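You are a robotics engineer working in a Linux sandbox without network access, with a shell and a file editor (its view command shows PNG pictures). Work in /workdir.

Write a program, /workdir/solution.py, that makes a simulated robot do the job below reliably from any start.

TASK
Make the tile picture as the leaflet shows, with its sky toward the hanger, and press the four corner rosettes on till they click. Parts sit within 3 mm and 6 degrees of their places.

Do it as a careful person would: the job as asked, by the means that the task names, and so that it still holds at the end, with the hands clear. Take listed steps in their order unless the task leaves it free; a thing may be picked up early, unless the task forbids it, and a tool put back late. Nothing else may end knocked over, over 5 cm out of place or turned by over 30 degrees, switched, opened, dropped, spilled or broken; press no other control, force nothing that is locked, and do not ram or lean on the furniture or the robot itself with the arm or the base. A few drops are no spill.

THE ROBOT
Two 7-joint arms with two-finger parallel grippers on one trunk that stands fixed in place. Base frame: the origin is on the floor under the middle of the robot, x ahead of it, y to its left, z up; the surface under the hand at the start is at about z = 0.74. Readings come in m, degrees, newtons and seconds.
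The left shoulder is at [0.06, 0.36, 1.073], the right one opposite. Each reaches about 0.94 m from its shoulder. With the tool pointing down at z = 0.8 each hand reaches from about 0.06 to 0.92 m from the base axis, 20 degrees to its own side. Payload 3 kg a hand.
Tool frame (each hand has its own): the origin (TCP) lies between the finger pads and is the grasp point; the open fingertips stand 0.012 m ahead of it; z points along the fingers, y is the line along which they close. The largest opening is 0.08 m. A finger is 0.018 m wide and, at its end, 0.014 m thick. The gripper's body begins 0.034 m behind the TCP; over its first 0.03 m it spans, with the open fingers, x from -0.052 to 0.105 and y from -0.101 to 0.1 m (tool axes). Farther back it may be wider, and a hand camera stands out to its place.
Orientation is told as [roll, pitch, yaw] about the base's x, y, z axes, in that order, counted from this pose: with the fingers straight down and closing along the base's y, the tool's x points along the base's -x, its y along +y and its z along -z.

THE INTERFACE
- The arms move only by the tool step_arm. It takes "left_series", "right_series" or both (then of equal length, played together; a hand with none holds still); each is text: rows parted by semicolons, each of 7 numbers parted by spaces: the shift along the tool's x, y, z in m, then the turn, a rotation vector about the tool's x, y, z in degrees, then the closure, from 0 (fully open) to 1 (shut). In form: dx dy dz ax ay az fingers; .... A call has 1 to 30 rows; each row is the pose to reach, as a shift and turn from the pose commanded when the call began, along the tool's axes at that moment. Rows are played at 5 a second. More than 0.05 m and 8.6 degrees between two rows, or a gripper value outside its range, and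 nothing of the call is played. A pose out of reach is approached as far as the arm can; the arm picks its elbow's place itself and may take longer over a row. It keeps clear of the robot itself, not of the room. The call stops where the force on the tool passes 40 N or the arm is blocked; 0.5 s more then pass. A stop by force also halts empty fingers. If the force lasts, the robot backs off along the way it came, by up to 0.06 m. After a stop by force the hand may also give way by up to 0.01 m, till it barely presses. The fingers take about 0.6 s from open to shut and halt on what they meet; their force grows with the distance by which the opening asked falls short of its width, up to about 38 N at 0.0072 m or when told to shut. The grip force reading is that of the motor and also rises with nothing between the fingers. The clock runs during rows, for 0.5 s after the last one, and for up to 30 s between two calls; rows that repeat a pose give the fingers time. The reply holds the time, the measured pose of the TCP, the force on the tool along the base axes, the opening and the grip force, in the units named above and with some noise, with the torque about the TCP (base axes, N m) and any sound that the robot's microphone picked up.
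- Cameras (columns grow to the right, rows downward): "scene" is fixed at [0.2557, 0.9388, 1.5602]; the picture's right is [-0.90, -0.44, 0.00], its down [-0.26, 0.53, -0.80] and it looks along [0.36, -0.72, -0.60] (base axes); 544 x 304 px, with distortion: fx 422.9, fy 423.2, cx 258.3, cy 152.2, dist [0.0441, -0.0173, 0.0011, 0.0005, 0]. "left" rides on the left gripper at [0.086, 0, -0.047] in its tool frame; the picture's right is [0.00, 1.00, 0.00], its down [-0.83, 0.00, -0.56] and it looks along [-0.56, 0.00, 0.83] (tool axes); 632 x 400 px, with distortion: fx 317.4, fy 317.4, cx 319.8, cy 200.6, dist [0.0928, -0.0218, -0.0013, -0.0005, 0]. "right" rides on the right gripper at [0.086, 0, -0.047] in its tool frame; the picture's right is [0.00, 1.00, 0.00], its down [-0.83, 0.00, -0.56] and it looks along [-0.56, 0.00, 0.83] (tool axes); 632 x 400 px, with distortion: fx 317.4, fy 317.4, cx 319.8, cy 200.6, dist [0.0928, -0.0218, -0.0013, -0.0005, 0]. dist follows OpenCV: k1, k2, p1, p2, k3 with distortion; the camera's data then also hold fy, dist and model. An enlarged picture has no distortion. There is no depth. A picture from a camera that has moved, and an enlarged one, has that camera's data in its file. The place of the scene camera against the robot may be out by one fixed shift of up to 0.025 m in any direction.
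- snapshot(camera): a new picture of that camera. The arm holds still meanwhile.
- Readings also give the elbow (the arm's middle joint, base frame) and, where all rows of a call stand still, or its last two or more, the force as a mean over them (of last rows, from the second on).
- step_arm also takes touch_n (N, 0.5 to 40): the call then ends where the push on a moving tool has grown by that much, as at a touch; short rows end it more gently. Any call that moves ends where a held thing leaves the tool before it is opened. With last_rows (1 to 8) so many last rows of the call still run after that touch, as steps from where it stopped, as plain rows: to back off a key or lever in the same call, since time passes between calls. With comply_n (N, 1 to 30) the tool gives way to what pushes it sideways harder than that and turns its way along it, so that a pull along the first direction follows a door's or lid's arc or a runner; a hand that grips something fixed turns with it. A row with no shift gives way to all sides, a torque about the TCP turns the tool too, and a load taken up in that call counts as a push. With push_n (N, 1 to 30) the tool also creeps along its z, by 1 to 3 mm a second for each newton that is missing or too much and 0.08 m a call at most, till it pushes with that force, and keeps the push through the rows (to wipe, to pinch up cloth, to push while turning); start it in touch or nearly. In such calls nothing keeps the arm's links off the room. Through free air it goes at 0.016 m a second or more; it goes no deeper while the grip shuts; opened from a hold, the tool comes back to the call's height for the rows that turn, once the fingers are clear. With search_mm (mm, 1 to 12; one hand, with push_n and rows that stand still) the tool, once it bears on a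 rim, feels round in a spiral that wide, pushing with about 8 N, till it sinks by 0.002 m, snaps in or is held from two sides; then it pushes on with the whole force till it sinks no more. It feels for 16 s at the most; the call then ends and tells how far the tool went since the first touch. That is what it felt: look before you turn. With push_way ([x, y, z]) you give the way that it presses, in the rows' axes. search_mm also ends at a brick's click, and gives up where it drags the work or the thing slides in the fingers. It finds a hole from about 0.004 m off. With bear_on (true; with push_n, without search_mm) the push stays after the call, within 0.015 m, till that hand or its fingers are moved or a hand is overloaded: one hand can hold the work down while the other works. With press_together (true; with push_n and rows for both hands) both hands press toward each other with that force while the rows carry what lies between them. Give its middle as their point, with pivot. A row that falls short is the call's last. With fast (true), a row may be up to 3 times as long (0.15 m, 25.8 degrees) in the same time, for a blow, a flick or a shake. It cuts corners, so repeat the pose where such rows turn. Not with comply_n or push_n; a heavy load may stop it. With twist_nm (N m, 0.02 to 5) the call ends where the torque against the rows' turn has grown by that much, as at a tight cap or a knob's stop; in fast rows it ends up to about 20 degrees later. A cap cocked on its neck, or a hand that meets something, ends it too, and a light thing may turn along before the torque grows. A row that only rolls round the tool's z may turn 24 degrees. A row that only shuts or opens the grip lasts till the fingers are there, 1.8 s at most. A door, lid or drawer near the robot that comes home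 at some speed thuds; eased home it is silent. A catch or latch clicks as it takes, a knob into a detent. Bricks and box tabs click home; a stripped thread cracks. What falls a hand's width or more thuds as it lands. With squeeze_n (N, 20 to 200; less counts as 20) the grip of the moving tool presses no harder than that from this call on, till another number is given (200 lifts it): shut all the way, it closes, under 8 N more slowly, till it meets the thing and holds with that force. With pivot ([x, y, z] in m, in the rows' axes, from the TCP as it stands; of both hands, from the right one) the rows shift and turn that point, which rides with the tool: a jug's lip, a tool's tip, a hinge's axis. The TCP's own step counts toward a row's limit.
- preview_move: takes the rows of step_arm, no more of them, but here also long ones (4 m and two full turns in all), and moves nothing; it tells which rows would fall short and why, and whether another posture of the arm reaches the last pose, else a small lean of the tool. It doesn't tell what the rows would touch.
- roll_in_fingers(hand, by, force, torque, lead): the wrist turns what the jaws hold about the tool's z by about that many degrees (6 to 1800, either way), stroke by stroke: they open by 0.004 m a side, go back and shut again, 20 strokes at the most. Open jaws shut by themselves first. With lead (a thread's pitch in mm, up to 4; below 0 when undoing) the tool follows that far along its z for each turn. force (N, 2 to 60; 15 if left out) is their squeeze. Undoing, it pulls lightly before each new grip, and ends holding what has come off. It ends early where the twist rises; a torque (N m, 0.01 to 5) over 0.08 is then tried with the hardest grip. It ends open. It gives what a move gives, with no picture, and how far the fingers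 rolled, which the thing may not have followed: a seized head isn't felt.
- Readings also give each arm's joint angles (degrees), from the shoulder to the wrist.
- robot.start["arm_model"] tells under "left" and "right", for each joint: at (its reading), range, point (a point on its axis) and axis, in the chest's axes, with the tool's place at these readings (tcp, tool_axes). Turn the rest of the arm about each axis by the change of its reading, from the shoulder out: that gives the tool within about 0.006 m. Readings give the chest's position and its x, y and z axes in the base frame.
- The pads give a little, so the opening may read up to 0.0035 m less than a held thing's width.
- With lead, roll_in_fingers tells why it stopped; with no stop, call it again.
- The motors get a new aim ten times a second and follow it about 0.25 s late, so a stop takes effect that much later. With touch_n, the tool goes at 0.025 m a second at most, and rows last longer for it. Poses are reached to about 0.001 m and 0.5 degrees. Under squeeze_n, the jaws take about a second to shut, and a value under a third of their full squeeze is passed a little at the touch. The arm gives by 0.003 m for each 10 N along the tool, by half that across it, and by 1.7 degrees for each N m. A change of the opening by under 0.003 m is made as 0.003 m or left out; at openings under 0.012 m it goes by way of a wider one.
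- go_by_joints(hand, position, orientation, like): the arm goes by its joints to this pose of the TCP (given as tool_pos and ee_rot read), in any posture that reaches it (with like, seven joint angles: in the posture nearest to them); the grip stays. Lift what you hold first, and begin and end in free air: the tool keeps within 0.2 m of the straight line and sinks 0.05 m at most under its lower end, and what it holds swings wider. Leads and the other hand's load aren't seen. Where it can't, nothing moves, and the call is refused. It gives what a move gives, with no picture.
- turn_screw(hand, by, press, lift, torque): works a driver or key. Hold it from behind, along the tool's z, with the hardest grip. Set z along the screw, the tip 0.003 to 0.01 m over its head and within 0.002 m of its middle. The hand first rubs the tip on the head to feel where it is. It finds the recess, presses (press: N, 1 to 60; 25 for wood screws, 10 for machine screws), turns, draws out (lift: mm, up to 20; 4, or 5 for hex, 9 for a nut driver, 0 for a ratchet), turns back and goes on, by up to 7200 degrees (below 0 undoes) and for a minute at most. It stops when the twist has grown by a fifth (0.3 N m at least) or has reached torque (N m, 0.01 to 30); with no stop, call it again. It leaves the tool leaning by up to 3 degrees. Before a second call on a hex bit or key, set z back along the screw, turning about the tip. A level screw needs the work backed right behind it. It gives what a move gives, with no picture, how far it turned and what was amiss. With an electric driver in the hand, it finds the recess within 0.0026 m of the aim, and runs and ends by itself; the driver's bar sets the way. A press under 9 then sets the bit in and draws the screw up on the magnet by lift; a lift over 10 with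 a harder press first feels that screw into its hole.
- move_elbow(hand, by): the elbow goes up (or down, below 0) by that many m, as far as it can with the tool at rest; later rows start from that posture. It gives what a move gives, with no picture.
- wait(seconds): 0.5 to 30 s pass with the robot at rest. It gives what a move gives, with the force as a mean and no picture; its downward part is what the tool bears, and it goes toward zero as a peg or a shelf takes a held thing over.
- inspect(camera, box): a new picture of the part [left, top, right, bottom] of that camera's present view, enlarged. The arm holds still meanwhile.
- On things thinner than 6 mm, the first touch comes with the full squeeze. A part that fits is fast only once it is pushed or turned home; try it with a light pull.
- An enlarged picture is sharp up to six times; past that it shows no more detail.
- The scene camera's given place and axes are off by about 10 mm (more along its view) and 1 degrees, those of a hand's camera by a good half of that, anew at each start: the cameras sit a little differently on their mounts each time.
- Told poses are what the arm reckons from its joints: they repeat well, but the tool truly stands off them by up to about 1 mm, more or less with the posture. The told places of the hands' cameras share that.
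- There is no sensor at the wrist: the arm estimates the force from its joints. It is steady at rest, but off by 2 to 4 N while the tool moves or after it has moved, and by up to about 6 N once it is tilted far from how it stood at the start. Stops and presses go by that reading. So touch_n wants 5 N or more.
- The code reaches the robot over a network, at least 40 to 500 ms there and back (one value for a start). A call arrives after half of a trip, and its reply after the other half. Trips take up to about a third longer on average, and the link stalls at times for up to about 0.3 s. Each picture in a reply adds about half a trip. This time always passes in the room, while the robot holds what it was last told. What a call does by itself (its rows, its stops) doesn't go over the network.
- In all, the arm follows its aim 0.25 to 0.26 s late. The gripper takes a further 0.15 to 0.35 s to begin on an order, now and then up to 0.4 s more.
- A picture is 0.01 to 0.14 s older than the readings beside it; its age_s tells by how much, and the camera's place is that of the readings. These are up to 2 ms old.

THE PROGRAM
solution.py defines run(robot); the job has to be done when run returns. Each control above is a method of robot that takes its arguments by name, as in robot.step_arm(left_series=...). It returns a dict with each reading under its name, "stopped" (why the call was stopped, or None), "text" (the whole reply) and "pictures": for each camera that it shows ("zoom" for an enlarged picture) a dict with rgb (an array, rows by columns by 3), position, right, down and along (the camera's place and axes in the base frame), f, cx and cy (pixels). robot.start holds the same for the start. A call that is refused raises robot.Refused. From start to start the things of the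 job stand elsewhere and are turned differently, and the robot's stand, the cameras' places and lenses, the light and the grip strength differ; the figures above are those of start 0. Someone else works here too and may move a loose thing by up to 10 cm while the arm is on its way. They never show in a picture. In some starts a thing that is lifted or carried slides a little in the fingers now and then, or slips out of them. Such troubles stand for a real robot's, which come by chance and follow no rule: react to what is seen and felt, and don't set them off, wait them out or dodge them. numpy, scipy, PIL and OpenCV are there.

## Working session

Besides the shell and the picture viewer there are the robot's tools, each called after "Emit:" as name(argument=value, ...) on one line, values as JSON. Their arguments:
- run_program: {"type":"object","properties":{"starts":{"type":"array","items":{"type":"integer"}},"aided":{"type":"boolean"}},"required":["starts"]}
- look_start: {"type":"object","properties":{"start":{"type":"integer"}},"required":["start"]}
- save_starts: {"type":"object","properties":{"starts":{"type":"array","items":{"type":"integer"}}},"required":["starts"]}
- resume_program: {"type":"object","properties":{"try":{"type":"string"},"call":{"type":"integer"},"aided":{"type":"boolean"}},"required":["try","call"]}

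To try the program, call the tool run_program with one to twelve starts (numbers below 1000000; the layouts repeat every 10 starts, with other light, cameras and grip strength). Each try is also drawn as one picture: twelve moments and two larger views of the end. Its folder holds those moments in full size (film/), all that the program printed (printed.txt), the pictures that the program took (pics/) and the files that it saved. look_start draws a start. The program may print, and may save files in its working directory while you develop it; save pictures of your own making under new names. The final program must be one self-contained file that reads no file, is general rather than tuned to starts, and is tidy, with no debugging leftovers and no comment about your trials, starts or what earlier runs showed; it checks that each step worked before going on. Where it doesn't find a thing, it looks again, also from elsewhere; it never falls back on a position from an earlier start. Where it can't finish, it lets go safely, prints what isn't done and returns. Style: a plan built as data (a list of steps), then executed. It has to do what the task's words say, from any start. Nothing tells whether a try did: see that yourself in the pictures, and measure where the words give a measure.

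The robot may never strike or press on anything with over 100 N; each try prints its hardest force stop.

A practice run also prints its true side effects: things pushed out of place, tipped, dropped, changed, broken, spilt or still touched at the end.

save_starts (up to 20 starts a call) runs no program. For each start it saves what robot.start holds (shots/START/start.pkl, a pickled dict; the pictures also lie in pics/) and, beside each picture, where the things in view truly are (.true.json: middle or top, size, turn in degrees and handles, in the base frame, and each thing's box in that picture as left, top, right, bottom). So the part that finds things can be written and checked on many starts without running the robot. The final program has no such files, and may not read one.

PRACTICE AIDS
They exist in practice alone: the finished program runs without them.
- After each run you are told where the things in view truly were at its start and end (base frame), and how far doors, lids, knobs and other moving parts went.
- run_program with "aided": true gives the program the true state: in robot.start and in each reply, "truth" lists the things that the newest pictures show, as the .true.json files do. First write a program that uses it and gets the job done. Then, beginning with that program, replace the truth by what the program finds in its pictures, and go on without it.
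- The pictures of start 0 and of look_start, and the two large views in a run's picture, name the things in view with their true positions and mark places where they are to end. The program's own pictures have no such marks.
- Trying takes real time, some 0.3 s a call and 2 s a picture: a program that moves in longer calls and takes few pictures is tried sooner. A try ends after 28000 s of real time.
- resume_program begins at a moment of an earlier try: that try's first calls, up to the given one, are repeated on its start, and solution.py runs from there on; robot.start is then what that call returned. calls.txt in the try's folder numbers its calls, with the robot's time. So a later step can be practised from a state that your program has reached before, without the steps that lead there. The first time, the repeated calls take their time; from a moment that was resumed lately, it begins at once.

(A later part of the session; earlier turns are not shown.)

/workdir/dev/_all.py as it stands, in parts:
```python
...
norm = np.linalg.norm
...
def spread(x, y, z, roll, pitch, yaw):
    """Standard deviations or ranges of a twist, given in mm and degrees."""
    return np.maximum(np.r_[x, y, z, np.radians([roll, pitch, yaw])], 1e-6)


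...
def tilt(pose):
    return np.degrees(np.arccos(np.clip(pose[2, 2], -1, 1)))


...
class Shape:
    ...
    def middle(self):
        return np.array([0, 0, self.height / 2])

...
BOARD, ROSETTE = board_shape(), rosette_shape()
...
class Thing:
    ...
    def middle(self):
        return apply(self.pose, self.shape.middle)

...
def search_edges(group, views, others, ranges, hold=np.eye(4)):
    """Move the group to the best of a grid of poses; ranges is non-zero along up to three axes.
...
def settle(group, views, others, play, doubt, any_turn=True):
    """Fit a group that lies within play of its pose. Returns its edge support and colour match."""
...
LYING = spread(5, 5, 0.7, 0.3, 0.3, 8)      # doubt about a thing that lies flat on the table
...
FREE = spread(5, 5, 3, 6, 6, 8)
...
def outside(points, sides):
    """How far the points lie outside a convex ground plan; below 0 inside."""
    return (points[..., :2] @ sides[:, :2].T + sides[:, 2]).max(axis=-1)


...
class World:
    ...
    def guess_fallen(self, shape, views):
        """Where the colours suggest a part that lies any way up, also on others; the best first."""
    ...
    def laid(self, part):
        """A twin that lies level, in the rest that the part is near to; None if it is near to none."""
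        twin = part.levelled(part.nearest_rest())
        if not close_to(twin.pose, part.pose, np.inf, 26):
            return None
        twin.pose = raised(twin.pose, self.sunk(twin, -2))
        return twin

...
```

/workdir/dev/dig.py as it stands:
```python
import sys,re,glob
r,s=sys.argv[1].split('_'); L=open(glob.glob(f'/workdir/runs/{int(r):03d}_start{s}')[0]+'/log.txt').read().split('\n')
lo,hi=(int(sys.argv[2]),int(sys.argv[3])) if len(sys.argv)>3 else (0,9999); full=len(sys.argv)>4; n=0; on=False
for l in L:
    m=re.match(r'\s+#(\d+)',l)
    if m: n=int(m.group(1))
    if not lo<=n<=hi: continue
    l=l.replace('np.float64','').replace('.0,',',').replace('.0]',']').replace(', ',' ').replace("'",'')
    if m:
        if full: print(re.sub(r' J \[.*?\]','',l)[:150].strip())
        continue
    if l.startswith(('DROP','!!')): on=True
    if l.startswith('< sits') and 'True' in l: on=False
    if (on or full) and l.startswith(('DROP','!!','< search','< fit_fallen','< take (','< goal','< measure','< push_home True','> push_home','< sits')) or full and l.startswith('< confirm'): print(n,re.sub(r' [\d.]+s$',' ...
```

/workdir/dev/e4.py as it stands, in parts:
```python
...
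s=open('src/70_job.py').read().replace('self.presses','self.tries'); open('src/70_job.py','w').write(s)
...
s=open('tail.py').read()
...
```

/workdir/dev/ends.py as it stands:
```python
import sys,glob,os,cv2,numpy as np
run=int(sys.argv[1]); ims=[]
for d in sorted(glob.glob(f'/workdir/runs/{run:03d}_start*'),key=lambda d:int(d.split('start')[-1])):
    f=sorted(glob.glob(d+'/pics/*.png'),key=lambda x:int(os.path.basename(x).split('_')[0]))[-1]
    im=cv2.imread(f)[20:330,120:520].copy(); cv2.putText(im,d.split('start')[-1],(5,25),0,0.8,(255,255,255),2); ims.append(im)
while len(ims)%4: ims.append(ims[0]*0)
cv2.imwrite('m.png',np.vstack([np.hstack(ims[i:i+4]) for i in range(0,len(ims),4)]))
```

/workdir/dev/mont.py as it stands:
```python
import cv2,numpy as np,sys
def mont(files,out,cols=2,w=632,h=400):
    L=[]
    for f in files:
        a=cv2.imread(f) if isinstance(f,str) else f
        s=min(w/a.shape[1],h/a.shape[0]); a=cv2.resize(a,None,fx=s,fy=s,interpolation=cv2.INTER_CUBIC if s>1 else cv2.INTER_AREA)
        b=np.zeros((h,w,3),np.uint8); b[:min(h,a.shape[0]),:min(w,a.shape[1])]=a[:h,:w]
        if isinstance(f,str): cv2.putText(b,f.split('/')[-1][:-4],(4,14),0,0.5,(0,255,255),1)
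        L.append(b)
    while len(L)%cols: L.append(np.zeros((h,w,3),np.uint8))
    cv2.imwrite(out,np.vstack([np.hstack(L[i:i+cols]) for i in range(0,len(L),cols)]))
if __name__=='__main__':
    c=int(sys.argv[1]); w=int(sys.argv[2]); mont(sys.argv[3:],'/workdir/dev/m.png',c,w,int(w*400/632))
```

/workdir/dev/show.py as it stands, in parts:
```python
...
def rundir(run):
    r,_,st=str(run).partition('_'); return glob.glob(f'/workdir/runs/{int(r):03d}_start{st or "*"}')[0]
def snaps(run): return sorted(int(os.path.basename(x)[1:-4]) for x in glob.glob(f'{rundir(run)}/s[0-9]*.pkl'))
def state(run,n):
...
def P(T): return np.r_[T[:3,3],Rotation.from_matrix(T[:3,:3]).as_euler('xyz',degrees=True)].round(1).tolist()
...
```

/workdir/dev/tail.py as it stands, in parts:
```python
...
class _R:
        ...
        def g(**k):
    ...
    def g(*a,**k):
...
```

Emit:
run_program(starts=[52,53,54,55,56,57,58,59])

```text
start 52: the program ran to its end; ended at 1211 s after 520 calls; force stops 0; side effects: none; picture: runs/028_start52/film.png
truly, at the start (base frame, m): backing board middle [0.812, -0.152, 0.751], turned -90.0 degrees; sun tile middle [0.667, -0.432, 0.745], turned 132.0 degrees; palm tile middle [0.844, 0.161, 0.745], turned -98.0 degrees; cloud tile middle [0.696, 0.237, 0.745], turned 91.0 degrees; boat tile middle [0.626, 0.02, 0.745], turned -162.0 degrees; trunk tile middle [0.683, -0.06, 0.745], turned -168.0 degrees; hut tile middle [0.835, 0.043, 0.745], turned -88.0 degrees; long frame rail middle [0.59, -0.289, 0.749], turned 120.0 degrees; long frame rail middle [0.764, -0.495, 0.749], turned -98.0 degrees; short frame rail middle [0.581, -0.453, 0.749], turned 103.0 degrees; short frame rail middle [0.715, -0.626, 0.749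], turned 154.0 degrees; corner rosette middle [0.76, 0.009, 0.756], turned -1.0 degrees; corner rosette middle [0.741, 0.165, 0.756], turned 159.0 degrees; corner rosette middle [0.631, 0.102, 0.756], turned 173.0 degrees; corner rosette middle [0.629, 0.208, 0.756], turned 133.0 degrees
truly, at the end (base frame, m): backing board middle [0.752, -0.204, 0.751], turned -77.0 degrees; sun tile middle [0.754, -0.155, 0.756], turned -77.0 degrees; palm tile middle [0.765, -0.201, 0.756], turned -77.0 degrees; cloud tile middle [0.776, -0.248, 0.756], turned -77.0 degrees; boat tile middle [0.707, -0.166, 0.756], turned -77.0 degrees; trunk tile middle [0.718, -0.212, 0.756], turned -77.0 degrees; hut tile middle [0.729, -0.259, 0.756], turned -77.0 degrees; long frame rail middle [0.686, -0.219, 0.762], turned 103.0 degrees; long frame rail middle [0.797, -0.194, 0.762], turned -77.0 degrees; short frame rail middle [0.724, -0.127, 0.762], turned 13.0 degrees; short frame rail middle [0.76, -0.287, 0.762], turned -167.0 degrees; corner rosette middle [0.817, -0.275, 0.769], turned -77.0 degrees; corner rosette middle [0.666, -0.138, 0.769], turned -167.0 degrees; corner rosette middle [0.78, -0.112, 0.769], turned -167.0 degrees; corner rosette middle [0.702, -0.301, 0.769], turned -166.0 degrees
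Setback: the cloud tile left the fingers.
Setback: the boat tile left the fingers.
Setback: the hut tile left the fingers.
Setback: the hut tile left the fingers.
Setback: the long rail left the fingers.
Setback: the long rail left the fingers.
Setback: the short rail left the fingers.
The picture is made and its rosettes are pressed on.
real 1602 s, cpu 232 s left: []

start 53: the program ran to its end; ended at 1414 s after 580 calls; force stops 0; side effects: none; picture: runs/028_start53/film.png
truly, at the start (base frame, m): backing board middle [0.776, -0.19, 0.751], turned -91.0 degrees; sun tile middle [0.824, 0.134, 0.745], turned 117.0 degrees; palm tile middle [0.872, 0.238, 0.745], turned -126.0 degrees; cloud tile middle [0.671, 0.332, 0.745], turned -158.0 degrees; boat tile middle [0.657, 0.073, 0.745], turned -163.0 degrees; trunk tile middle [0.753, 0.232, 0.745], turned 165.0 degrees; hut tile middle [0.677, -0.022, 0.745], turned -71.0 degrees; long frame rail middle [0.618, -0.469, 0.749], turned -60.0 degrees; long frame rail middle [0.598, -0.179, 0.749], turned -71.0 degrees; short frame rail middle [0.624, -0.297, 0.749], turned 23.0 degrees; short frame rail middle [0.799, -0.411, 0.749], turned -138.0 degrees; corner rosette middle [0.738, 0.099, 0.756], turned 175.0 degrees; corner rosette middle [0.67, 0.195, 0.756], turned -59.0 degrees; corner rosette middle [0.653, 0.255, 0.756], turned -67.0 degrees; corner rosette middle [0.589, -0.053, 0.756], turned 9.0 degrees
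truly, at the end (base frame, m): backing board middle [0.749, -0.19, 0.751], turned -77.0 degrees; sun tile middle [0.752, -0.139, 0.756], turned -77.0 degrees; palm tile middle [0.763, -0.186, 0.756], turned -77.0 degrees; cloud tile middle [0.773, -0.233, 0.756], turned -77.0 degrees; trunk tile middle [0.716, -0.197, 0.756], turned -77.0 degrees; hut tile middle [0.726, -0.244, 0.756], turned -77.0 degrees; long frame rail middle [0.683, -0.205, 0.762], turned 103.0 degrees; long frame rail middle [0.794, -0.18, 0.762], turned -77.0 degrees; short frame rail middle [0.756, -0.272, 0.762], turned -167.0 degrees; corner rosette middle [0.814, -0.26, 0.769], turned 13.0 degrees; corner rosette middle [0.699, -0.286, 0.769], turned 14.0 degrees
Setback: the sun tile left the fingers.
Setback: the palm tile left the fingers.
Setback: the hut tile left the fingers.
Setback: the long rail left the fingers.
Setback: the short rail left the fingers.
Setback: the short rail left the fingers.
solution.py:2306: UserWarning: Gimbal lock detected. Setting third angle to zero since it is not possible to uniquely determine all angles.
  if post: L('<',n,post(r,*a,**k),'%.1fs'%(_tm.process_time()-t0))
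Setback: the short rail is set down, and has to be looked at.
Setback: the board is not where it was.
Setback: the rosette left the fingers.
The picture is made and its rosettes are pressed on.
real 1980 s, cpu 282 s left: []

start 54: the program ran to its end; ended at 1475 s after 589 calls; force stops 0; side effects: none; picture: runs/028_start54/film.png
truly, at the start (base frame, m): backing board middle [0.728, -0.172, 0.751], turned 92.0 degrees; sun tile middle [0.835, 0.139, 0.745], turned -41.0 degrees; palm tile middle [0.747, 0.037, 0.745], turned -32.0 degrees; cloud tile middle [0.784, 0.272, 0.745], turned 46.0 degrees; boat tile middle [0.613, 0.003, 0.745], turned 48.0 degrees; trunk tile middle [0.61, 0.111, 0.745], turned 2.0 degrees; hut tile middle [0.722, 0.371, 0.745], turned -152.0 degrees; long frame rail middle [0.689, -0.373, 0.749], turned -32.0 degrees; long frame rail middle [0.577, -0.187, 0.749], turned -69.0 degrees; short frame rail middle [0.855, -0.396, 0.749], turned 168.0 degrees; short frame rail middle [0.784, -0.507, 0.749], turned -158.0 degrees; corner rosette middle [0.913, 0.142, 0.756], turned 66.0 degrees; corner rosette middle [0.89, -0.103, 0.756], turned -127.0 degrees; corner rosette middle [0.653, 0.26, 0.756], turned -39.0 degrees; corner rosette middle [0.626, 0.184, 0.756], turned -9.0 degrees
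truly, at the end (base frame, m): backing board middle [0.705, -0.172, 0.751], turned 92.0 degrees; sun tile middle [0.693, -0.222, 0.756], turned 92.0 degrees; palm tile middle [0.692, -0.174, 0.756], turned 92.0 degrees; cloud tile middle [0.689, -0.125, 0.756], turned 92.0 degrees; boat tile middle [0.741, -0.219, 0.756], turned 92.0 degrees; trunk tile middle [0.74, -0.171, 0.756], turned 92.0 degrees; hut tile middle [0.738, -0.123, 0.756], turned 92.0 degrees; long frame rail middle [0.658, -0.174, 0.762], turned 92.0 degrees; long frame rail middle [0.774, -0.169, 0.762], turned -88.0 degrees; short frame rail middle [0.713, -0.089, 0.762], turned 3.0 degrees; short frame rail middle [0.72, -0.253, 0.762], turned -177.0 degrees; corner rosette middle [0.771, -0.086, 0.769], turned 2.0 degrees; corner rosette middle [0.779, -0.252, 0.769], turned -87.0 degrees; corner rosette middle [0.654, -0.091, 0.769], turned -177.0 degrees; corner rosette middle [0.661, -0.257, 0.769], turned -177.0 degrees
Setback: the palm tile left the fingers.
Setback: the palm tile left the fingers.
Setback: the cloud tile left the fingers.
Setback: the cloud tile left the fingers.
Setback: the boat tile left the fingers.
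Setback: the short rail left the fingers.
Setback: the short rail left the fingers.
solution.py:2306: UserWarning: Gimbal lock detected. Setting third angle to zero since it is not possible to uniquely determine all angles.
  if post: L('<',n,post(r,*a,**k),'%.1fs'%(_tm.process_time()-t0))
Setback: the short rail is set down, and has to be looked at.
The picture is made and its rosettes are pressed on.
real 2054 s, cpu 238 s left: []

start 55: the program ran to its end; ended at 2019 s after 703 calls; force stops 0; side effects: none; picture: runs/028_start55/film.png
truly, at the start (base frame, m): backing board middle [0.698, -0.056, 0.751], turned 172.0 degrees; sun tile middle [0.932, 0.336, 0.745], turned -4.0 degrees; palm tile middle [0.711, 0.385, 0.745], turned -92.0 degrees; cloud tile middle [0.764, 0.208, 0.745], turned 96.0 degrees; boat tile middle [0.794, 0.353, 0.745], turned 126.0 degrees; trunk tile middle [0.651, 0.474, 0.745], turned 64.0 degrees; hut tile middle [0.854, 0.453, 0.745], turned -65.0 degrees; long frame rail middle [0.615, -0.354, 0.749], turned 79.0 degrees; long frame rail middle [0.544, 0.042, 0.749], turned -83.0 degrees; short frame rail middle [0.833, -0.343, 0.749], turned 75.0 degrees; short frame rail middle [0.546, -0.253, 0.749], turned -94.0 degrees; corner rosette middle [0.623, 0.097, 0.756], turned 35.0 degrees; corner rosette middle [0.788, 0.099, 0.756], turned 8.0 degrees; corner rosette middle [0.592, 0.323, 0.756], turned 20.0 degrees; corner rosette middle [0.851, 0.045, 0.756], turned 114.0 degrees
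truly, at the end (base frame, m): backing board middle [0.674, -0.107, 0.751], turned 175.0 degrees; sun tile middle [0.722, -0.124, 0.756], turned 175.0 degrees; palm tile middle [0.673, -0.121, 0.756], turned 175.0 degrees; cloud tile middle [0.625, -0.116, 0.756], turned 176.0 degrees; boat tile middle [0.726, -0.076, 0.756], turned 176.0 degrees; trunk tile middle [0.678, -0.072, 0.756], turned 176.0 degrees; hut tile middle [0.629, -0.068, 0.756], turned 176.0 degrees; long frame rail middle [0.68, -0.038, 0.762], turned -4.0 degrees; long frame rail middle [0.67, -0.153, 0.762], turned 175.0 degrees; short frame rail middle [0.593, -0.089, 0.762], turned 86.0 degrees; short frame rail middle [0.757, -0.102, 0.762], turned -95.0 degrees; corner rosette middle [0.753, -0.161, 0.769], turned -95.0 degrees; corner rosette middle [0.597, -0.03, 0.769], turned -94.0 degrees; corner rosette middle [0.587, -0.148, 0.769], turned 85.0 degrees; corner rosette middle [0.762, -0.044, 0.769], turned -4.0 degrees
Setback: the long rail left the fingers.
solution.py:2306: UserWarning: Gimbal lock detected. Setting third angle to zero since it is not possible to uniquely determine all angles.
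  if post: L('<',n,post(r,*a,**k),'%.1fs'%(_tm.process_time()-t0))
Setback: the long rail is set down, and has to be looked at.
Setback: the long rail left the fingers.
Setback: the long rail left the fingers.
Setback: the rosette left the fingers.
Setback: the rosette is not where it was.
Setback: the rosette is not where it was.
Setback: the rosette is set down, and has to be looked at.
Setback: the rosette left the fingers.
The picture is made and its rosettes are pressed on.
real 2733 s, cpu 543 s left: []

start 56: the program ran to its end; ended at 1389 s after 559 calls; force stops 1, the hardest at 40 N; side effects: none; picture: runs/028_start56/film.png
truly, at the start (base frame, m): backing board middle [0.807, -0.113, 0.751], turned -137.0 degrees; sun tile middle [0.685, 0.337, 0.745], turned 28.0 degrees; palm tile middle [0.767, 0.294, 0.745], turned -69.0 degrees; cloud tile middle [0.852, 0.065, 0.745], turned 165.0 degrees; boat tile middle [0.767, 0.389, 0.745], turned 46.0 degrees; trunk tile middle [0.623, 0.05, 0.745], turned -137.0 degrees; hut tile middle [0.575, 0.151, 0.745], turned 40.0 degrees; long frame rail middle [0.618, -0.148, 0.749], turned 61.0 degrees; long frame rail middle [0.767, -0.447, 0.749], turned 120.0 degrees; short frame rail middle [0.792, -0.304, 0.749], turned -178.0 degrees; short frame rail middle [0.589, -0.296, 0.749], turned -158.0 degrees; corner rosette middle [0.657, 0.165, 0.756], turned 160.0 degrees; corner rosette middle [0.794, 0.219, 0.756], turned 88.0 degrees; corner rosette middle [0.896, 0.385, 0.756], turned -146.0 degrees; corner rosette middle [0.804, 0.161, 0.756], turned -12.0 degrees
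truly, at the end (base frame, m): backing board middle [0.697, -0.155, 0.751], turned -139.0 degrees; sun tile middle [0.743, -0.133, 0.756], turned -139.0 degrees; palm tile middle [0.707, -0.165, 0.756], turned -139.0 degrees; cloud tile middle [0.67, -0.197, 0.756], turned -139.0 degrees; boat tile middle [0.711, -0.097, 0.756], turned -139.0 degrees; trunk tile middle [0.675, -0.128, 0.756], turned -139.0 degrees; hut tile middle [0.639, -0.16, 0.756], turned -139.0 degrees; long frame rail middle [0.653, -0.103, 0.762], turned 41.0 degrees; long frame rail middle [0.727, -0.19, 0.762], turned -139.0 degrees; short frame rail middle [0.629, -0.2, 0.762], turned 131.0 degrees; short frame rail middle [0.752, -0.093, 0.762], turned -49.0 degrees; corner rosette middle [0.79, -0.137, 0.769], turned 133.0 degrees; corner rosette middle [0.714, -0.048, 0.769], turned -140.0 degrees; corner rosette middle [0.588, -0.156, 0.769], turned 41.0 degrees; corner rosette middle [0.665, -0.246, 0.769], turned -48.0 degrees
Setback: the sun tile left the fingers.
Setback: the palm tile left the fingers.
Setback: the fingers did not get hold of the palm tile.
Setback: the boat tile left the fingers.
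Setback: the trunk tile left the fingers.
Setback: the hut tile left the fingers.
Setback: the long rail left the fingers.
Setback: the short rail left the fingers.
The picture is made and its rosettes are pressed on.
real 1844 s, cpu 220 s left: []

start 57: the program ran to its end; ended at 1490 s after 627 calls; force stops 0; side effects: none; picture: runs/028_start57/film.png
truly, at the start (base frame, m): backing board middle [0.798, -0.111, 0.751], turned 41.0 degrees; sun tile middle [0.614, -0.04, 0.745], turned -9.0 degrees; palm tile middle [0.651, 0.271, 0.745], turned 21.0 degrees; cloud tile middle [0.571, 0.272, 0.745], turned 165.0 degrees; boat tile middle [0.654, 0.105, 0.745], turned -81.0 degrees; trunk tile middle [0.724, 0.444, 0.745], turned -119.0 degrees; hut tile middle [0.803, 0.29, 0.745], turned -24.0 degrees; long frame rail middle [0.611, -0.211, 0.749], turned 75.0 degrees; long frame rail middle [0.634, -0.372, 0.749], turned 47.0 degrees; short frame rail middle [0.834, -0.282, 0.749], turned 168.0 degrees; short frame rail middle [0.863, -0.422, 0.749], turned -154.0 degrees; corner rosette middle [0.681, 0.352, 0.756], turned -64.0 degrees; corner rosette middle [0.782, 0.099, 0.756], turned 32.0 degrees; corner rosette middle [0.8, 0.205, 0.756], turned 151.0 degrees; corner rosette middle [0.903, 0.21, 0.756], turned -136.0 degrees
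truly, at the end (base frame, m): backing board middle [0.685, -0.155, 0.751], turned 40.0 degrees; sun tile middle [0.639, -0.176, 0.756], turned 40.0 degrees; boat tile middle [0.67, -0.213, 0.756], turned 40.0 degrees; trunk tile middle [0.707, -0.183, 0.756], turned 40.0 degrees; hut tile middle [0.744, -0.152, 0.756], turned 40.0 degrees; long frame rail middle [0.73, -0.209, 0.762], turned -140.0 degrees; long frame rail middle [0.655, -0.12, 0.762], turned 40.0 degrees; short frame rail middle [0.629, -0.216, 0.762], turned 130.0 degrees; corner rosette middle [0.591, -0.172, 0.769], turned -139.0 degrees; corner rosette middle [0.666, -0.263, 0.769], turned 40.0 degrees; corner rosette middle [0.794, -0.156, 0.769], turned -51.0 degrees
Setback: the trunk tile left the fingers.
Setback: the short rail left the fingers.
Setback: the rosette left the fingers.
Setback: the rosette is set down, and has to be looked at.
Setback: the rosette is set down, and has to be looked at.
Setback: the rosette left the fingers.
Setback: the rosette is set down, and has to be looked at.
Setback: the rosette left the fingers.
The picture is made and its rosettes are pressed on.
real 1989 s, cpu 270 s left: []

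start 58: the program ran to its end; ended at 1472 s after 573 calls; force stops 0; side effects: none; picture: runs/028_start58/film.png
truly, at the start (base frame, m): backing board middle [0.705, 0.056, 0.751], turned 55.0 degrees; sun tile middle [0.545, 0.239, 0.745], turned -94.0 degrees; palm tile middle [0.893, 0.338, 0.745], turned -117.0 degrees; cloud tile middle [0.735, 0.239, 0.745], turned 14.0 degrees; boat tile middle [0.667, 0.397, 0.745], turned -106.0 degrees; trunk tile middle [0.619, 0.495, 0.745], turned -136.0 degrees; hut tile middle [0.616, 0.313, 0.745], turned -91.0 degrees; long frame rail middle [0.612, -0.297, 0.749], turned 92.0 degrees; long frame rail middle [0.792, -0.22, 0.749], turned 153.0 degrees; short frame rail middle [0.782, -0.328, 0.749], turned 69.0 degrees; short frame rail middle [0.756, -0.115, 0.749], turned 28.0 degrees; corner rosette middle [0.928, 0.425, 0.756], turned -118.0 degrees; corner rosette middle [0.747, 0.321, 0.756], turned -173.0 degrees; corner rosette middle [0.864, 0.013, 0.756], turned -4.0 degrees; corner rosette middle [0.832, 0.441, 0.756], turned 23.0 degrees
truly, at the end (base frame, m): backing board middle [0.683, 0.056, 0.751], turned 69.0 degrees; sun tile middle [0.653, 0.015, 0.756], turned 69.0 degrees; palm tile middle [0.67, 0.06, 0.756], turned 69.0 degrees; cloud tile middle [0.688, 0.105, 0.756], turned 68.0 degrees; boat tile middle [0.698, -0.002, 0.756], turned 68.0 degrees; trunk tile middle [0.716, 0.042, 0.756], turned 68.0 degrees; hut tile middle [0.733, 0.087, 0.756], turned 69.0 degrees; long frame rail middle [0.641, 0.073, 0.762], turned 68.0 degrees; long frame rail middle [0.747, 0.03, 0.762], turned -112.0 degrees; short frame rail middle [0.664, -0.024, 0.762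], turned 159.0 degrees; short frame rail middle [0.724, 0.128, 0.762], turned -22.0 degrees; corner rosette middle [0.779, 0.108, 0.769], turned 159.0 degrees; corner rosette middle [0.609, -0.004, 0.769], turned 69.0 degrees; corner rosette middle [0.718, -0.047, 0.769], turned -21.0 degrees; corner rosette middle [0.669, 0.151, 0.769], turned 159.0 degrees
Setback: the trunk tile left the fingers.
Setback: the long rail left the fingers.
Setback: the long rail left the fingers.
Setback: the long rail left the fingers.
Setback: the long rail is set down, and has to be looked at.
solution.py:2306: UserWarning: Gimbal lock detected. Setting third angle to zero since it is not possible to uniquely determine all angles.
  if post: L('<',n,post(r,*a,**k),'%.1fs'%(_tm.process_time()-t0))
Setback: the long rail is set down, and has to be looked at.
Setback: the long rail left the fingers.
Setback: the long rail left the fingers.
The picture is made and its rosettes are pressed on.
real 2078 s, cpu 332 s left: []

start 59: the program ran to its end; ended at 1146 s after 452 calls; force stops 0; side effects: none; picture: runs/028_start59/film.png
truly, at the start (base frame, m): backing board middle [0.746, -0.04, 0.751], turned -90.0 degrees; sun tile middle [0.714, 0.11, 0.745], turned -2.0 degrees; palm tile middle [0.759, 0.494, 0.745], turned 136.0 degrees; cloud tile middle [0.597, -0.106, 0.745], turned -58.0 degrees; boat tile middle [0.716, 0.215, 0.745], turned -1.0 degrees; trunk tile middle [0.579, 0.335, 0.745], turned 123.0 degrees; hut tile middle [0.592, 0.048, 0.745], turned 61.0 degrees; long frame rail middle [0.603, -0.25, 0.749], turned -120.0 degrees; long frame rail middle [0.741, -0.248, 0.749], turned 152.0 degrees; short frame rail middle [0.744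, -0.169, 0.749], turned 173.0 degrees; short frame rail middle [0.602, -0.381, 0.749], turned -154.0 degrees; corner rosette middle [0.823, 0.161, 0.756], turned -94.0 degrees; corner rosette middle [0.861, 0.281, 0.756], turned 83.0 degrees; corner rosette middle [0.578, 0.205, 0.756], turned 13.0 degrees; corner rosette middle [0.651, 0.323, 0.756], turned 104.0 degrees; leaflet middle [0.951, -0.139, 0.873], turned -90.0 degrees
truly, at the end (base frame, m): backing board middle [0.714, -0.062, 0.751], turned -75.0 degrees; sun tile middle [0.714, -0.011, 0.756], turned -75.0 degrees; palm tile middle [0.726, -0.057, 0.756], turned -75.0 degrees; cloud tile middle [0.739, -0.104, 0.756], turned -75.0 degrees; boat tile middle [0.668, -0.023, 0.756], turned -75.0 degrees; trunk tile middle [0.68, -0.07, 0.756], turned -75.0 degrees; hut tile middle [0.692, -0.116, 0.756], turned -75.0 degrees; long frame rail middle [0.758, -0.05, 0.762], turned -75.0 degrees; long frame rail middle [0.648, -0.079, 0.762], turned 105.0 degrees; short frame rail middle [0.683, 0.015, 0.762], turned 15.0 degrees; corner rosette middle [0.625, 0.001, 0.769], turned 105.0 degrees; corner rosette middle [0.667, -0.16, 0.769], turned 104.0 degrees; corner rosette middle [0.739, 0.031, 0.769], turned -165.0 degrees
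Setback: the palm tile left the fingers.
Setback: the palm tile left the fingers.
Setback: the palm tile left the fingers.
Setback: the cloud tile left the fingers.
Setback: the boat tile left the fingers.
The picture is made and its rosettes are pressed on.
real 1347 s, cpu 145 s left: []
```

```bash
cd /workdir/dev; python3 ends.py 28; python3 -c "
import cv2; im=cv2.imread('m.png'); cv2.imwrite('m.png',cv2.resize(im,None,fx=.7,fy=.7,interpolation=cv2.INTER_AREA))"; for d in ../runs/028_start*; do echo $d $(grep -o -i "snap[^s]" $d/log.txt | wc -l) $(grep -c "> press_again" $d/log.txt); done; grep -B9 -A3 "passed its limit" ../runs/028_start56/log.txt | grep -v snapshot | sed 's/np.float64//g; s/\.0,/,/g' | cut -c1-220; python3 dig.py 28_55 | tail -32 | cut -c1-190
```

```text
../runs/028_start52 4 0
../runs/028_start53 4 0
../runs/028_start54 4 0
../runs/028_start55 4 0
../runs/028_start56 5 0
../runs/028_start57 4 1
../runs/028_start58 4 0
../runs/028_start59 4 0
   #187 483.2 l 3  [850, 66.3, 754.8] [0.2, -17.9, -14.7] F [0.3, -0.2, 0.2] gap 47.2 J [21, 78, -2, 44, 0, 40, 6] 
< take ('cloud tile', 'left', [2, -0, 14.8, 0, -17.9, 180.0], 47.199999999999996, 'tool', [850, 66.3, 754.8, 0.2, -17.9, -14.7]) 1.3s
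> set_down left
< goal ([710, 52.3, 739.9, 0, 0, 180.0], 'tilt 0', 'tool', [708, 52.3, 754.7, 0, -17.9, -0.0]) 0.0s
   #188 486.0 l 10  [708.1, 52.8, 779.9] [0, -18, -0.1] F [0.8, -0.7, -2.1] gap 47.2 J [37, 48, -12, 97, 0, 18, 29] 
< measure_hold (True, [-1.08, 0.75, -0.22, 0.1, -0.06, 0.06], 0.72) 0.1s
   #190 487.8 l 3  [707.5, 52.1, 774.2] [0, -18, -0.1] F [-1, 0, 0.0] gap 47.2 J [37, 49, -12, 97, 0, 18, 30] 
   #191 491.2 l 13 {'touch_n': 8} [707.2, 51.5, 754.8] [0.1, -18, -0.1] F [-0.4, 0.5, 1.4] gap 47.2 J [37, 52, -12, 95, 0, 17, 30] 
   #192 492.5 l 3  [706.9, 51.5, 754.6] [0.1, -17.9, 0.3] F [-1.6, -0.7, -0.9] gap 57.1 J [37, 52, -12, 95, 0, 17, 30] ['stops so far: 1, the hardest at 40 N', 'stopped in row 1 (left hand): the force on the tool passed 
   #193 494.0 l 4  [707.6, 51.5, 799.5] [0.1, -17.8, 0.3] F [-0.3, -0.8, -2.4] gap 57.1 J [37, 46, -12, 98, 0, 20, 30] ['stops so far: 1, the hardest at 40 N']
> take cloud tile
   #194 498.5 l 18  [619.8, 529.9, 1030.2] [-0.1, 0, 0.0] F [0, 0.1, -1.8] gap 57.1 J [0, 9, -18, 113, 3, 57, -19] ['stops so far: 1, the hardest at 40 N']
261 < search [([692.8 74.3 814 38.3 -89.9 -151.3] tilt 90)]
273 DROP long rail row 10 of 24 [685 68.2 856 -180 -19.1 62.4]
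274 !! TROUBLE set_down the long rail left the fingers
293 < fit_fallen [(1.51 [686 63 749] 0) (1.24 [685 63 750] 80) (1.21 [687 63 749] 85) (1.13 [684 64 752] 110)]
293 < search [([685.8 63.4 740.3 0.2 0.1 -115.6] tilt 0)]
303 DROP long rail row 16 of 16 [662.2 -152.4 802.9 -179.9 0.3 176.1]
304 !! TROUBLE seat the long rail left the fingers
322 < fit_fallen [(1.55 [668 -245 748] 3) (1.44 [668 -244 751] 90) (1.36 [668 -245 750] 82) (1.34 [661 -244 748] 3)]
331 < fit_fallen [(1.48 [668 -244 749] 0) (1.3 [668 -245 749] 88) (1.05 [668 -245 749] 90) (1.01 [669 -242 751] 111)]
331 < search [([668.1 -245 739.4 2.8 0.6 174.9] tilt 3)]
421 DROP rosette row 12 of 21 [588.9 -106 814.8 -179.6 0 35.3]
422 !! TROUBLE seat the rosette left the fingers
440 < fit_fallen []
450 < fit_fallen []
459 < fit_fallen []
468 < search [([788.6 99.4 739.6 0 0.1 -170.8] tilt 0)]
480 !! TROUBLE take the rosette is not where it was
497 < fit_fallen []
506 < fit_fallen []
516 < fit_fallen []
525 < fit_fallen []
525 < search [([788.5 99.2 739.5 0 0 -171.6] tilt 0)]
537 !! TROUBLE take the rosette is not where it was
554 < fit_fallen [(1.5 [539 -24 758] 180)]
554 < search [([539.4 -24.3 771.7 179.9 -0.2 -11.8] tilt 180)]
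567 !! TROUBLE set_down the rosette is set down and has to be looked at
585 < fit_fallen [(1.6 [605 45 753] 75) (1.59 [605 45 753] 75) (1.3 [607 44 753] 67)]
585 < search [([594.5 53 749.6 75.1 0 55.3] tilt 75)]
626 DROP rosette row 3 of 9 [739.4 70.1 790 180 -0.2 123.3]
627 !! TROUBLE set_down the rosette left the fingers
645 < fit_fallen [(1.66 [790 100 754] 0) (1.65 [790 100 754] 0) (1.4 [788 101 755] 9)]
645 < search [([789.7 100.4 740 -0 -0 97.8] tilt 0)]
```

View /workdir/dev/m.png

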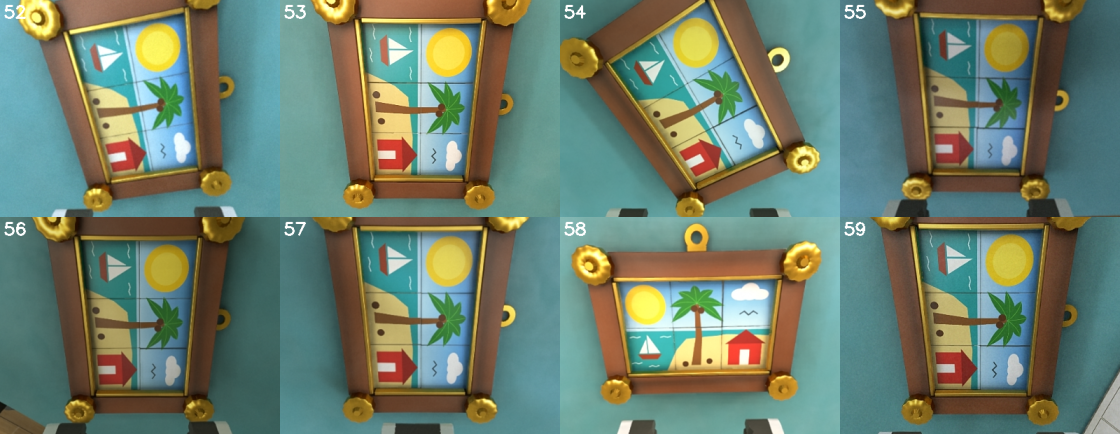

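```bash
cd /workdir/dev; grep -n -i "snap[^s]" ../runs/028_start56/log.txt | sed 's/np.float64//g; s/\.0,/,/g; s/ J \[[^]]*\]//; s/stops so far[^N]*N//; s/.push_way[^]]*\]//' | cut -c1-230; grep -A400 "DROP rosette row 12" ../runs/028_start55/log.txt | grep -v "^   #" | sed 's/np.float64//g; s/\.0,/,/g; s/\.0\]/]/g' | cut -c1-170 | head -48
```

```text
750:   #469 1179.1 r 14 {'push_n': 30, 'comply_n': 3, } [792.9, -135.1, 783.5] [-0.7, 0.3, 42.0] F [1.4, 1.5, 29.5] gap 27.4 ['heard: snap', '']
752:   #471 1182.8 r 3  [791.5, -135.4, 783.2] [-0.4, 0.8, 42.1] F [1.8, 0.6, -1.0] gap 43.4 ['heard: snap', '']
801:   #503 1262.7 r 14 {'push_n': 30, 'comply_n': 3, } [666.8, -245.3, 782.7] [0.1, -0.1, -48.6] F [0.7, 0.2, 29.6] gap 27.4 ['heard: snap', '']
829:   #522 1306.7 l 14 {'push_n': 30, 'comply_n': 3, } [714.6, -50.2, 786.6] [-0.6, -1.4, 69.4] F [-3.9, 0.9, 31.3] gap 27.2 ['heard: snap', '']
874:   #551 1372.2 l 14 {'push_n': 30, 'comply_n': 3, } [589.2, -156.2, 783.4] [1.1, 0, -138.5] F [-0.7, -0.2, 29.9] gap 27.4 ['heard: snap', '']
DROP rosette row 12 of 21 [588.9, -106, 814.8, -179.6, 0, 35.3]
!! TROUBLE seat the rosette left the fingers
< confirm board True [0.82, 0.63] [676.6, -95.7, 739.9, -0.1, 0.1, 175.5]
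> search ('rosette', [588.6, -105.9, 782.3, -0.3, -0.2, -174.7])
> look_round [589, -106, 755]
< fit_fallen [] 1.4s
> look_round [670, -179, 755]
< fit_fallen [] 5.2s
> look_round [597, -25, 755]
< fit_fallen [] 4.5s
> look_round [678, -65, 755]
< search [([788.6, 99.4, 739.6, 0, 0.1, -170.8], 'tilt 0')] 44.8s
< take_stock (False, 740.01, [('right', [-1.56, 1.34, 6.61, -0.22, 0.14, -0.32]), ('left', [0.8, 1.73, -1.55, -0.44, 0.3, 0.18])], 'missing', ['rosette'], [('board', [676
< confirm board True [0.82, 0.61] [676.6, -95.7, 740.1, -0.2, 0.1, 175.5]
< take_stock (False, 740.01, [('right', [-1.56, 1.34, 6.61, -0.22, 0.14, -0.32]), ('left', [0.8, 1.73, -1.55, -0.44, 0.3, 0.18])], 'missing', ['rosette'], [('board', [676
< confirm board True [0.81, 0.61] [676.7, -95.7, 740.1, -0.2, 0.1, 175.5]
< take_stock (False, 740.01, [('right', [-1.56, 1.34, 6.61, -0.22, 0.14, -0.32]), ('left', [0.8, 1.73, -1.55, -0.44, 0.3, 0.18])], 'missing', ['rosette'], [('board', [676
< confirm board True [0.8, 0.63] [676.8, -95.7, 740.1, -0.1, 0.1, 175.5]
< take_stock (True, 740.01, [('right', [-1.56, 1.34, 6.61, -0.22, 0.14, -0.32]), ('left', [0.8, 1.73, -1.55, -0.44, 0.3, 0.18])], 'missing', [], [('board', [676.8, -95.7,
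< confirm board True [0.77, 0.72] [677.1, -95.8, 740.7, 0.3, 0.1, 175.4]
< sits ('sun tile', True, 0.88, [-0.4, 0.17, 0], -0.2, 0.0) 0.0s
< sits ('palm tile', True, 0.87, [0.13, 0.38, 0], 0.1, 0.0) 0.0s
< sits ('cloud tile', True, 0.91, [1.2, -0.51, 0], 0.3, 0.0) 0.0s
< sits ('boat tile', True, 0.9, [-0.26, 0.01, 0], -0.2, 0.0) 0.0s
< sits ('trunk tile', True, 0.97, [-0.06, 0.14, 0], 0.1, 0.0) 0.0s
< sits ('hut tile', True, 0.97, [0.32, -0.73, 0], 0.3, 0.0) 0.0s
< sits ('top rail', True, 0.65, [1.03, 0.82, 0], -0.1, 0.0) 0.1s
< sits ('bottom rail', True, 0.68, [-0.05, -0.17, 0], -0.4, 0.0) 0.1s
< sits ('left rail', True, 0.82, [-0.3, -0.34, 0], 0.6, 0.0) 0.1s
< sits ('right rail', True, 0.76, [0.4, 0.49, 0], -0.5, 0.0) 0.1s
> advance ======== top right rosette
> take rosette
< confirm rosette False [0.36, 0.49] [539.8, -23.4, 739.9, -0, 0, 48.6]
!! TROUBLE take the rosette is not where it was
< confirm board True [0.82, 0.63] [676.5, -95.8, 739.9, 0, 0, 175.6]
> search ('rosette', [539.8, -23.4, 739.9, -0, 0, 48.6])
> look_round [598, -29, 755]
< fit_fallen [] 3.6s
> look_round [540, -23, 754]
< fit_fallen [] 6.0s
> look_round [670, -185, 749]
< fit_fallen [] 3.7s
> look_round [585, -149, 750]
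< fit_fallen [] 3.1s
< search [([788.5, 99.2, 739.5, 0, 0, -171.6], 'tilt 0')] 46.2s
< take_stock (False, 740.01, [('right', [-1.56, 1.34, 6.61, -0.22, 0.14, -0.32]), ('left', [0.8, 1.73, -1.55, -0.44, 0.3, 0.18])], 'missing', ['rosette'], [('board', [676
< confirm board True [0.82, 0.61] [676.5, -95.8, 740.1, -0.1, 0, 175.6]
< take_stock (False, 740.01, [('right', [-1.56, 1.34, 6.61, -0.22, 0.14, -0.32]), ('left', [0.8, 1.73, -1.55, -0.44, 0.3, 0.18])], 'missing', ['rosette'], [('board', [676
```

```bash
cd /workdir/dev; export OMP_NUM_THREADS=1 OPENBLAS_NUM_THREADS=1; grep -n -A9 "look_round \[540, -23" ../runs/028_start55/log.txt | grep snapshot | cut -c1-40; cat look.py | head -20; cat t_fall.py | head -30
```

```text
# look.py RUN:N[:x,y,z[:r]] ...  crops around a point (default: last loose part in the next state), with the model drawn
from show import *
ims=[]
for a in sys.argv[1:]:
    run,n,*rest=a.split(':'); raw=n.endswith('r'); n=int(n.rstrip('r')); v,w,held,tool,h=state(run,n)
    nx=[m for m in snaps(run) if m>n]; things=w.things+([held] if held else [])
    if rest and rest[0]: c=np.array(eval(rest[0]),float)
    elif held: c=held.middle
    else:
        for m in nx:
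            w2=state(run,m); new=[t for t in w2[1].loose if not any(close_to(t.pose,o.pose,5,5) for o in w.things)]
            if new: things=things+new[-1:]; c=new[-1].middle; break
    r=int(rest[1]) if len(rest)>1 else 200
    im=draw(v,[] if raw else things); u=v.project(c)*2
    im=cv2.resize(cv2.getRectSubPix(im,(2*r,2*r),tuple(u.tolist())),(360,360)); cv2.putText(im,f'{run}:{n}',(2,16),0,0.55,(0,255,255)); ims.append(im)
k=min(4,len(ims)); ims+=[ims[0]*0]*(-len(ims)%k)
cv2.imwrite('m.png',np.vstack([np.hstack(ims[i:i+k]) for i in range(0,len(ims),k)]))
from drops import *
ims=[]; D=drops(RUNS); only=eval(sys.argv[2]) if len(sys.argv)>2 else None
for run in eval(sys.argv[1]):
    run=RUNS[run]; extra=[]
    for i,o in enumerate(D):
        if o['run']!=run or not o['t']: continue
        vs=[state(run,n)[0] for n in o['ns']]; w=state(run,o['ns'][0])[1]; s=pickle.load(open(f"{rundir(run)}/s{o['ns'][0]:03d}.pkl",'rb')); w.table_sides=s['sides']
        now=tl(s); tb=[t for t in now if t['name']=='backing board']
        if tb and distance(true_thing(tb[0]).pose,w.board.pose)>5: w.board=true_thing(tb[0]); w.confirm([w.board],vs)
        w.loose+=extra
        t=o['t']; c=np.array(t['centre'])*1000; t0=time.time(); sh=BYNAME[o['name']]
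        g=[x for x in w.guess_fallen(sh,vs)]; lead=norm(g[0][1].middle-c) if g else 999; g=[x for x in g if norm(x[1].middle-c)<55]
        R=w.fit_fallen(g,vs) if g else []; ok=bool(R); p=R[0][1] if ok else None
        if ok: mid=apply(p.pose,(sh.corners.min(0)+sh.corners.max(0))/2)
        bad=not ok or norm(mid-c)>3.5 or abs(tilt(p.pose)-t['tilt'])>6
        if ok and norm(mid-c)<8: extra.append(p)
        print(i,'BAD' if bad else 'ok ',o['name'],'true',t['tilt'],round(t['foot_top_z'][0]*1000-740),'views',sum(v.inside(v.project(c),15) for v in vs),'lead %d'%lead,*((f'err {norm(mid-c):.1f} tilt {tilt(p.pose):.0f} merit {R[0][0]:.2f}','next',[(round(float(m-R[0][0]),2),round(tilt(q.pose))) for m,q in R[1:] if abs(tilt(q.pose)-tilt(p.pose))>6][:2]) if ok else ()),f'{time.time()-t0:.0f}s',flush=True)
        if bad:
            for v in vs[:2]:
                im=draw(v,[p] if ok else [],w.things); u=v.project(c)*2; r=220 if 'long' in o['name'] else 150 if 'short' in o['name'] else 110
                im=cv2.resize(cv2.getRectSubPix(im,(2*r,2*r),tuple(u.tolist())),(260,260)); cv2.putText(im,str(i),(2,14),0,0.5,(0,255,255)); ims.append(im)
pickle.dump(ims,open(f'bad{sys.argv[1][1]}.pkl','wb')); print('done')
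```

```bash
cd /workdir/dev; export OMP_NUM_THREADS=1 OPENBLAS_NUM_THREADS=1; awk '/> look_round/{print} /snapshot/{printf "%s ",$1}' ../runs/028_start55/log.txt | tail -22 | cut -c1-120 | head -14; python3 - <<'EOF'
from show import *
S=snaps('28_55'); print([n for n in S if 480<n<560])
EOF
python3 look.py 28_55:479r:540,-24,755:150 28_55:500r:540,-24,755:120 28_55:502r:540,-24,755:120 28_55:504r:540,-24,755:120 2>&1 | tail -2
```

```text
#3 #5 #8 #10 #13 #15 #17 #19 #23 #25 #27 #29 #31 #33 #36 #38 #41 #43 #45 #47 #55 #59 #65 #74 #80 #88 #91 #97 #104 #106 #
#198 #200 #202 #204 #207 #209 #211 #214 #216 #218 > look_round [562.0, -2.0, 750.0]
#221 #223 #225 #227 #229 #239 #245 #247 #250 #252 > look_round [695.0, 82.0, 813.0]
#255 #257 #259 #261 #265 #277 #279 #282 #284 > look_round [685.0, 64.0, 750.0]
#287 #289 #291 #293 #297 #299 #306 #308 #311 #313 > look_round [619.0, -210.0, 813.0]
#316 #318 #320 #322 > look_round [668.0, -245.0, 748.0]
#325 #327 #329 #331 #333 #340 #349 #351 #357 #365 #367 #372 #380 #382 #387 #395 #397 #403 #413 #416 #425 #427 #430 #432 
#434 #436 #438 #440 > look_round [670.0, -179.0, 755.0]
#444 #446 #448 #450 > look_round [597.0, -25.0, 755.0]
#453 #455 #457 #459 > look_round [678.0, -65.0, 755.0]
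#462 #464 #466 #468 #472 #474 #476 #478 #480 #482 #484 #487 #489 > look_round [598.0, -29.0, 755.0]
#491 #493 #495 #497 > look_round [540.0, -23.0, 754.0]
#500 #502 #504 #506 > look_round [670.0, -185.0, 749.0]
#510 #512 #514 #516 > look_round [585.0, -149.0, 750.0]
[482, 484, 487, 489, 491, 493, 495, 497, 500, 502, 504, 506, 510, 512, 514, 516, 519, 521, 523, 525, 529, 531, 533, 535, 537, 539, 541, 544, 546, 548, 550, 552, 554, 556]
    k=sorted(int(os.path.basename(x)[1:-4]) for x in glob.glob(f'{d}/s[0-9]*.pkl')).index(n)
ValueError: 479 is not in list
```

```bash
cd /workdir/dev; export OMP_NUM_THREADS=1 OPENBLAS_NUM_THREADS=1; python3 look.py 28_55:500r:540,-24,755:120 28_55:502r:540,-24,755:120 28_55:504r:540,-24,755:120 28_55:506r:540,-24,755:120 2>&1 | tail -2; cat > t_one.py <<'EOF'
from show import *
run='28_55'
for ns in ([500,502,504,506],[548,550,552,554]):
    vs=[state(run,n)[0] for n in ns]; w=state(run,ns[0])[1]; s=pickle.load(open(f"{rundir(run)}/s{ns[0]:03d}.pkl",'rb')); w.table_sides=s['sides']
    G=w.guess_fallen(ROSETTE,vs); print([(round(float(f),2),t.middle.round().tolist(),round(tilt(t.pose))) for f,t in G[:8]])
    c=np.array([540,-24,755]); g=[x for x in G if norm((x[1].middle-c)[:2])<55]
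    print(outside(c,w.table_sides),[(round(float(f),2),t.middle.round().tolist(),round(tilt(t.pose))) for f,t in g])
    for _,gu in g[:6]:
        for part,doubt in ((w.laid(gu),LYING),(Thing(ROSETTE,gu.pose),FREE)):
            if part:
                search_edges([part],vs,w.things,spread(3,3,3,0,0,0)); print('   ',np.round(settle([part],vs,w.things,2,doubt,True),2),P(part.pose))
EOF
python3 t_one.py
```

```text
[(0.78, [542.0, -26.0, 759.0], 100), (0.78, [541.0, -25.0, 760.0], 90), (0.78, [539.0, -28.0, 758.0], 101), (0.77, [540.0, -25.0, 755.0], 101), (0.76, [539.0, -22.0, 758.0], 110), (0.76, [539.0, -23.0, 756.0], 111), (0.76, [540.0, -26.0, 757.0], 110), (0.75, [539.0, -23.0, 758.0], 112)]
-23.988249159743646 [(0.78, [542.0, -26.0, 759.0], 100), (0.78, [541.0, -25.0, 760.0], 90), (0.78, [539.0, -28.0, 758.0], 101), (0.77, [540.0, -25.0, 755.0], 101), (0.76, [539.0, -22.0, 758.0], 110), (0.76, [539.0, -23.0, 756.0], 111), (0.76, [540.0, -26.0, 757.0], 110), (0.75, [539.0, -23.0, 758.0], 112), (0.74, [538.0, -26.0, 758.0], 109), (0.74, [541.0, -24.0, 754.0], 118), (0.73, [540.0, -25.0, 756.0], 171), (0.73, [541.0, -23.0, 753.0], 117), (0.72, [540.0, -25.0, 756.0], 172), (0.72, [539.0, -25.0, 757.0], 172), (0.71, [540.0, -25.0, 757.0], 168), (0.71, [540.0, -25.0, 755.0], 170), (0.71, [539.0, -25.0, 756.0], 162), (0.7, [539.0, -25.0, 756.0], 169), (0.7, [540.0, -24.0, 756.0], 169), (0.63, [542.0, -27.0, 757.0], 75)]
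    [0.46 0.78] [527.6, -21.9, 762.2, 171.8, -78.3, -3.6]
    [0.3  0.74] [532.9, -14.5, 751.7, 72.9, -28.9, 42.8]
    [0.27 0.75] [530.3, -12.7, 761.6, 92.5, -50.3, 35.0]
    [0.46 0.78] [541.7, -12.9, 762.3, 101.1, -1.4, -13.0]
    [0.32 0.74] [525.0, -33.0, 756.1, 110.3, -54.1, 102.5]
    [0.47 0.77] [537.2, -36.5, 762.7, 169.2, -73.7, 91.6]
    [0.46 0.78] [537.0, -36.6, 762.6, 106.2, -1.0, 169.3]
[(0.78, [542.0, -26.0, 759.0], 100), (0.78, [540.0, -28.0, 757.0], 102), (0.78, [541.0, -25.0, 760.0], 92), (0.77, [541.0, -24.0, 756.0], 101), (0.77, [540.0, -23.0, 755.0], 109), (0.76, [541.0, -22.0, 757.0], 108), (0.76, [540.0, -26.0, 756.0], 108), (0.74, [540.0, -26.0, 753.0], 114)]
-23.988249159743646 [(0.78, [542.0, -26.0, 759.0], 100), (0.78, [540.0, -28.0, 757.0], 102), (0.78, [541.0, -25.0, 760.0], 92), (0.77, [541.0, -24.0, 756.0], 101), (0.77, [540.0, -23.0, 755.0], 109), (0.76, [541.0, -22.0, 757.0], 108), (0.76, [540.0, -26.0, 756.0], 108), (0.74, [540.0, -26.0, 753.0], 114), (0.73, [539.0, -25.0, 758.0], 176), (0.72, [539.0, -27.0, 751.0], 117), (0.72, [540.0, -25.0, 757.0], 174), (0.71, [540.0, -25.0, 758.0], 173), (0.71, [540.0, -24.0, 757.0], 166), (0.71, [540.0, -25.0, 757.0], 169), (0.71, [540.0, -25.0, 757.0], 164), (0.7, [540.0, -25.0, 757.0], 170), (0.7, [540.0, -25.0, 756.0], 172), (0.66, [542.0, -25.0, 748.0], 113), (0.63, [542.0, -28.0, 757.0], 75), (0.61, [542.0, -27.0, 762.0], 75), (0.55, [589.0, -29.0, 751.0], 38)]
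    [0.45 0.78] [527.8, -22.0, 762.4, 172.3, -78.7, -4.8]
    [0.42 0.75] [540.5, -12.1, 761.4, 112.6, -54.7, -26.2]
    [0.31 0.74] [532.6, -15.0, 751.7, 69.3, -43.1, 49.6]
    [0.28 0.76] [529.9, -13.6, 761.9, 92.1, -23.5, 38.1]
    [0.3  0.71] [530.4, -34.8, 747.8, 72.9, -28.9, 153.3]
    [0.29 0.74] [527.8, -35.4, 757.0, 107.8, -44.8, 126.1]
    [0.47 0.78] [537.4, -36.6, 762.9, 169.4, -73.7, 90.9]
    [0.47 0.78] [537.3, -36.5, 762.9, 105.9, 2.1, 170.9]
```

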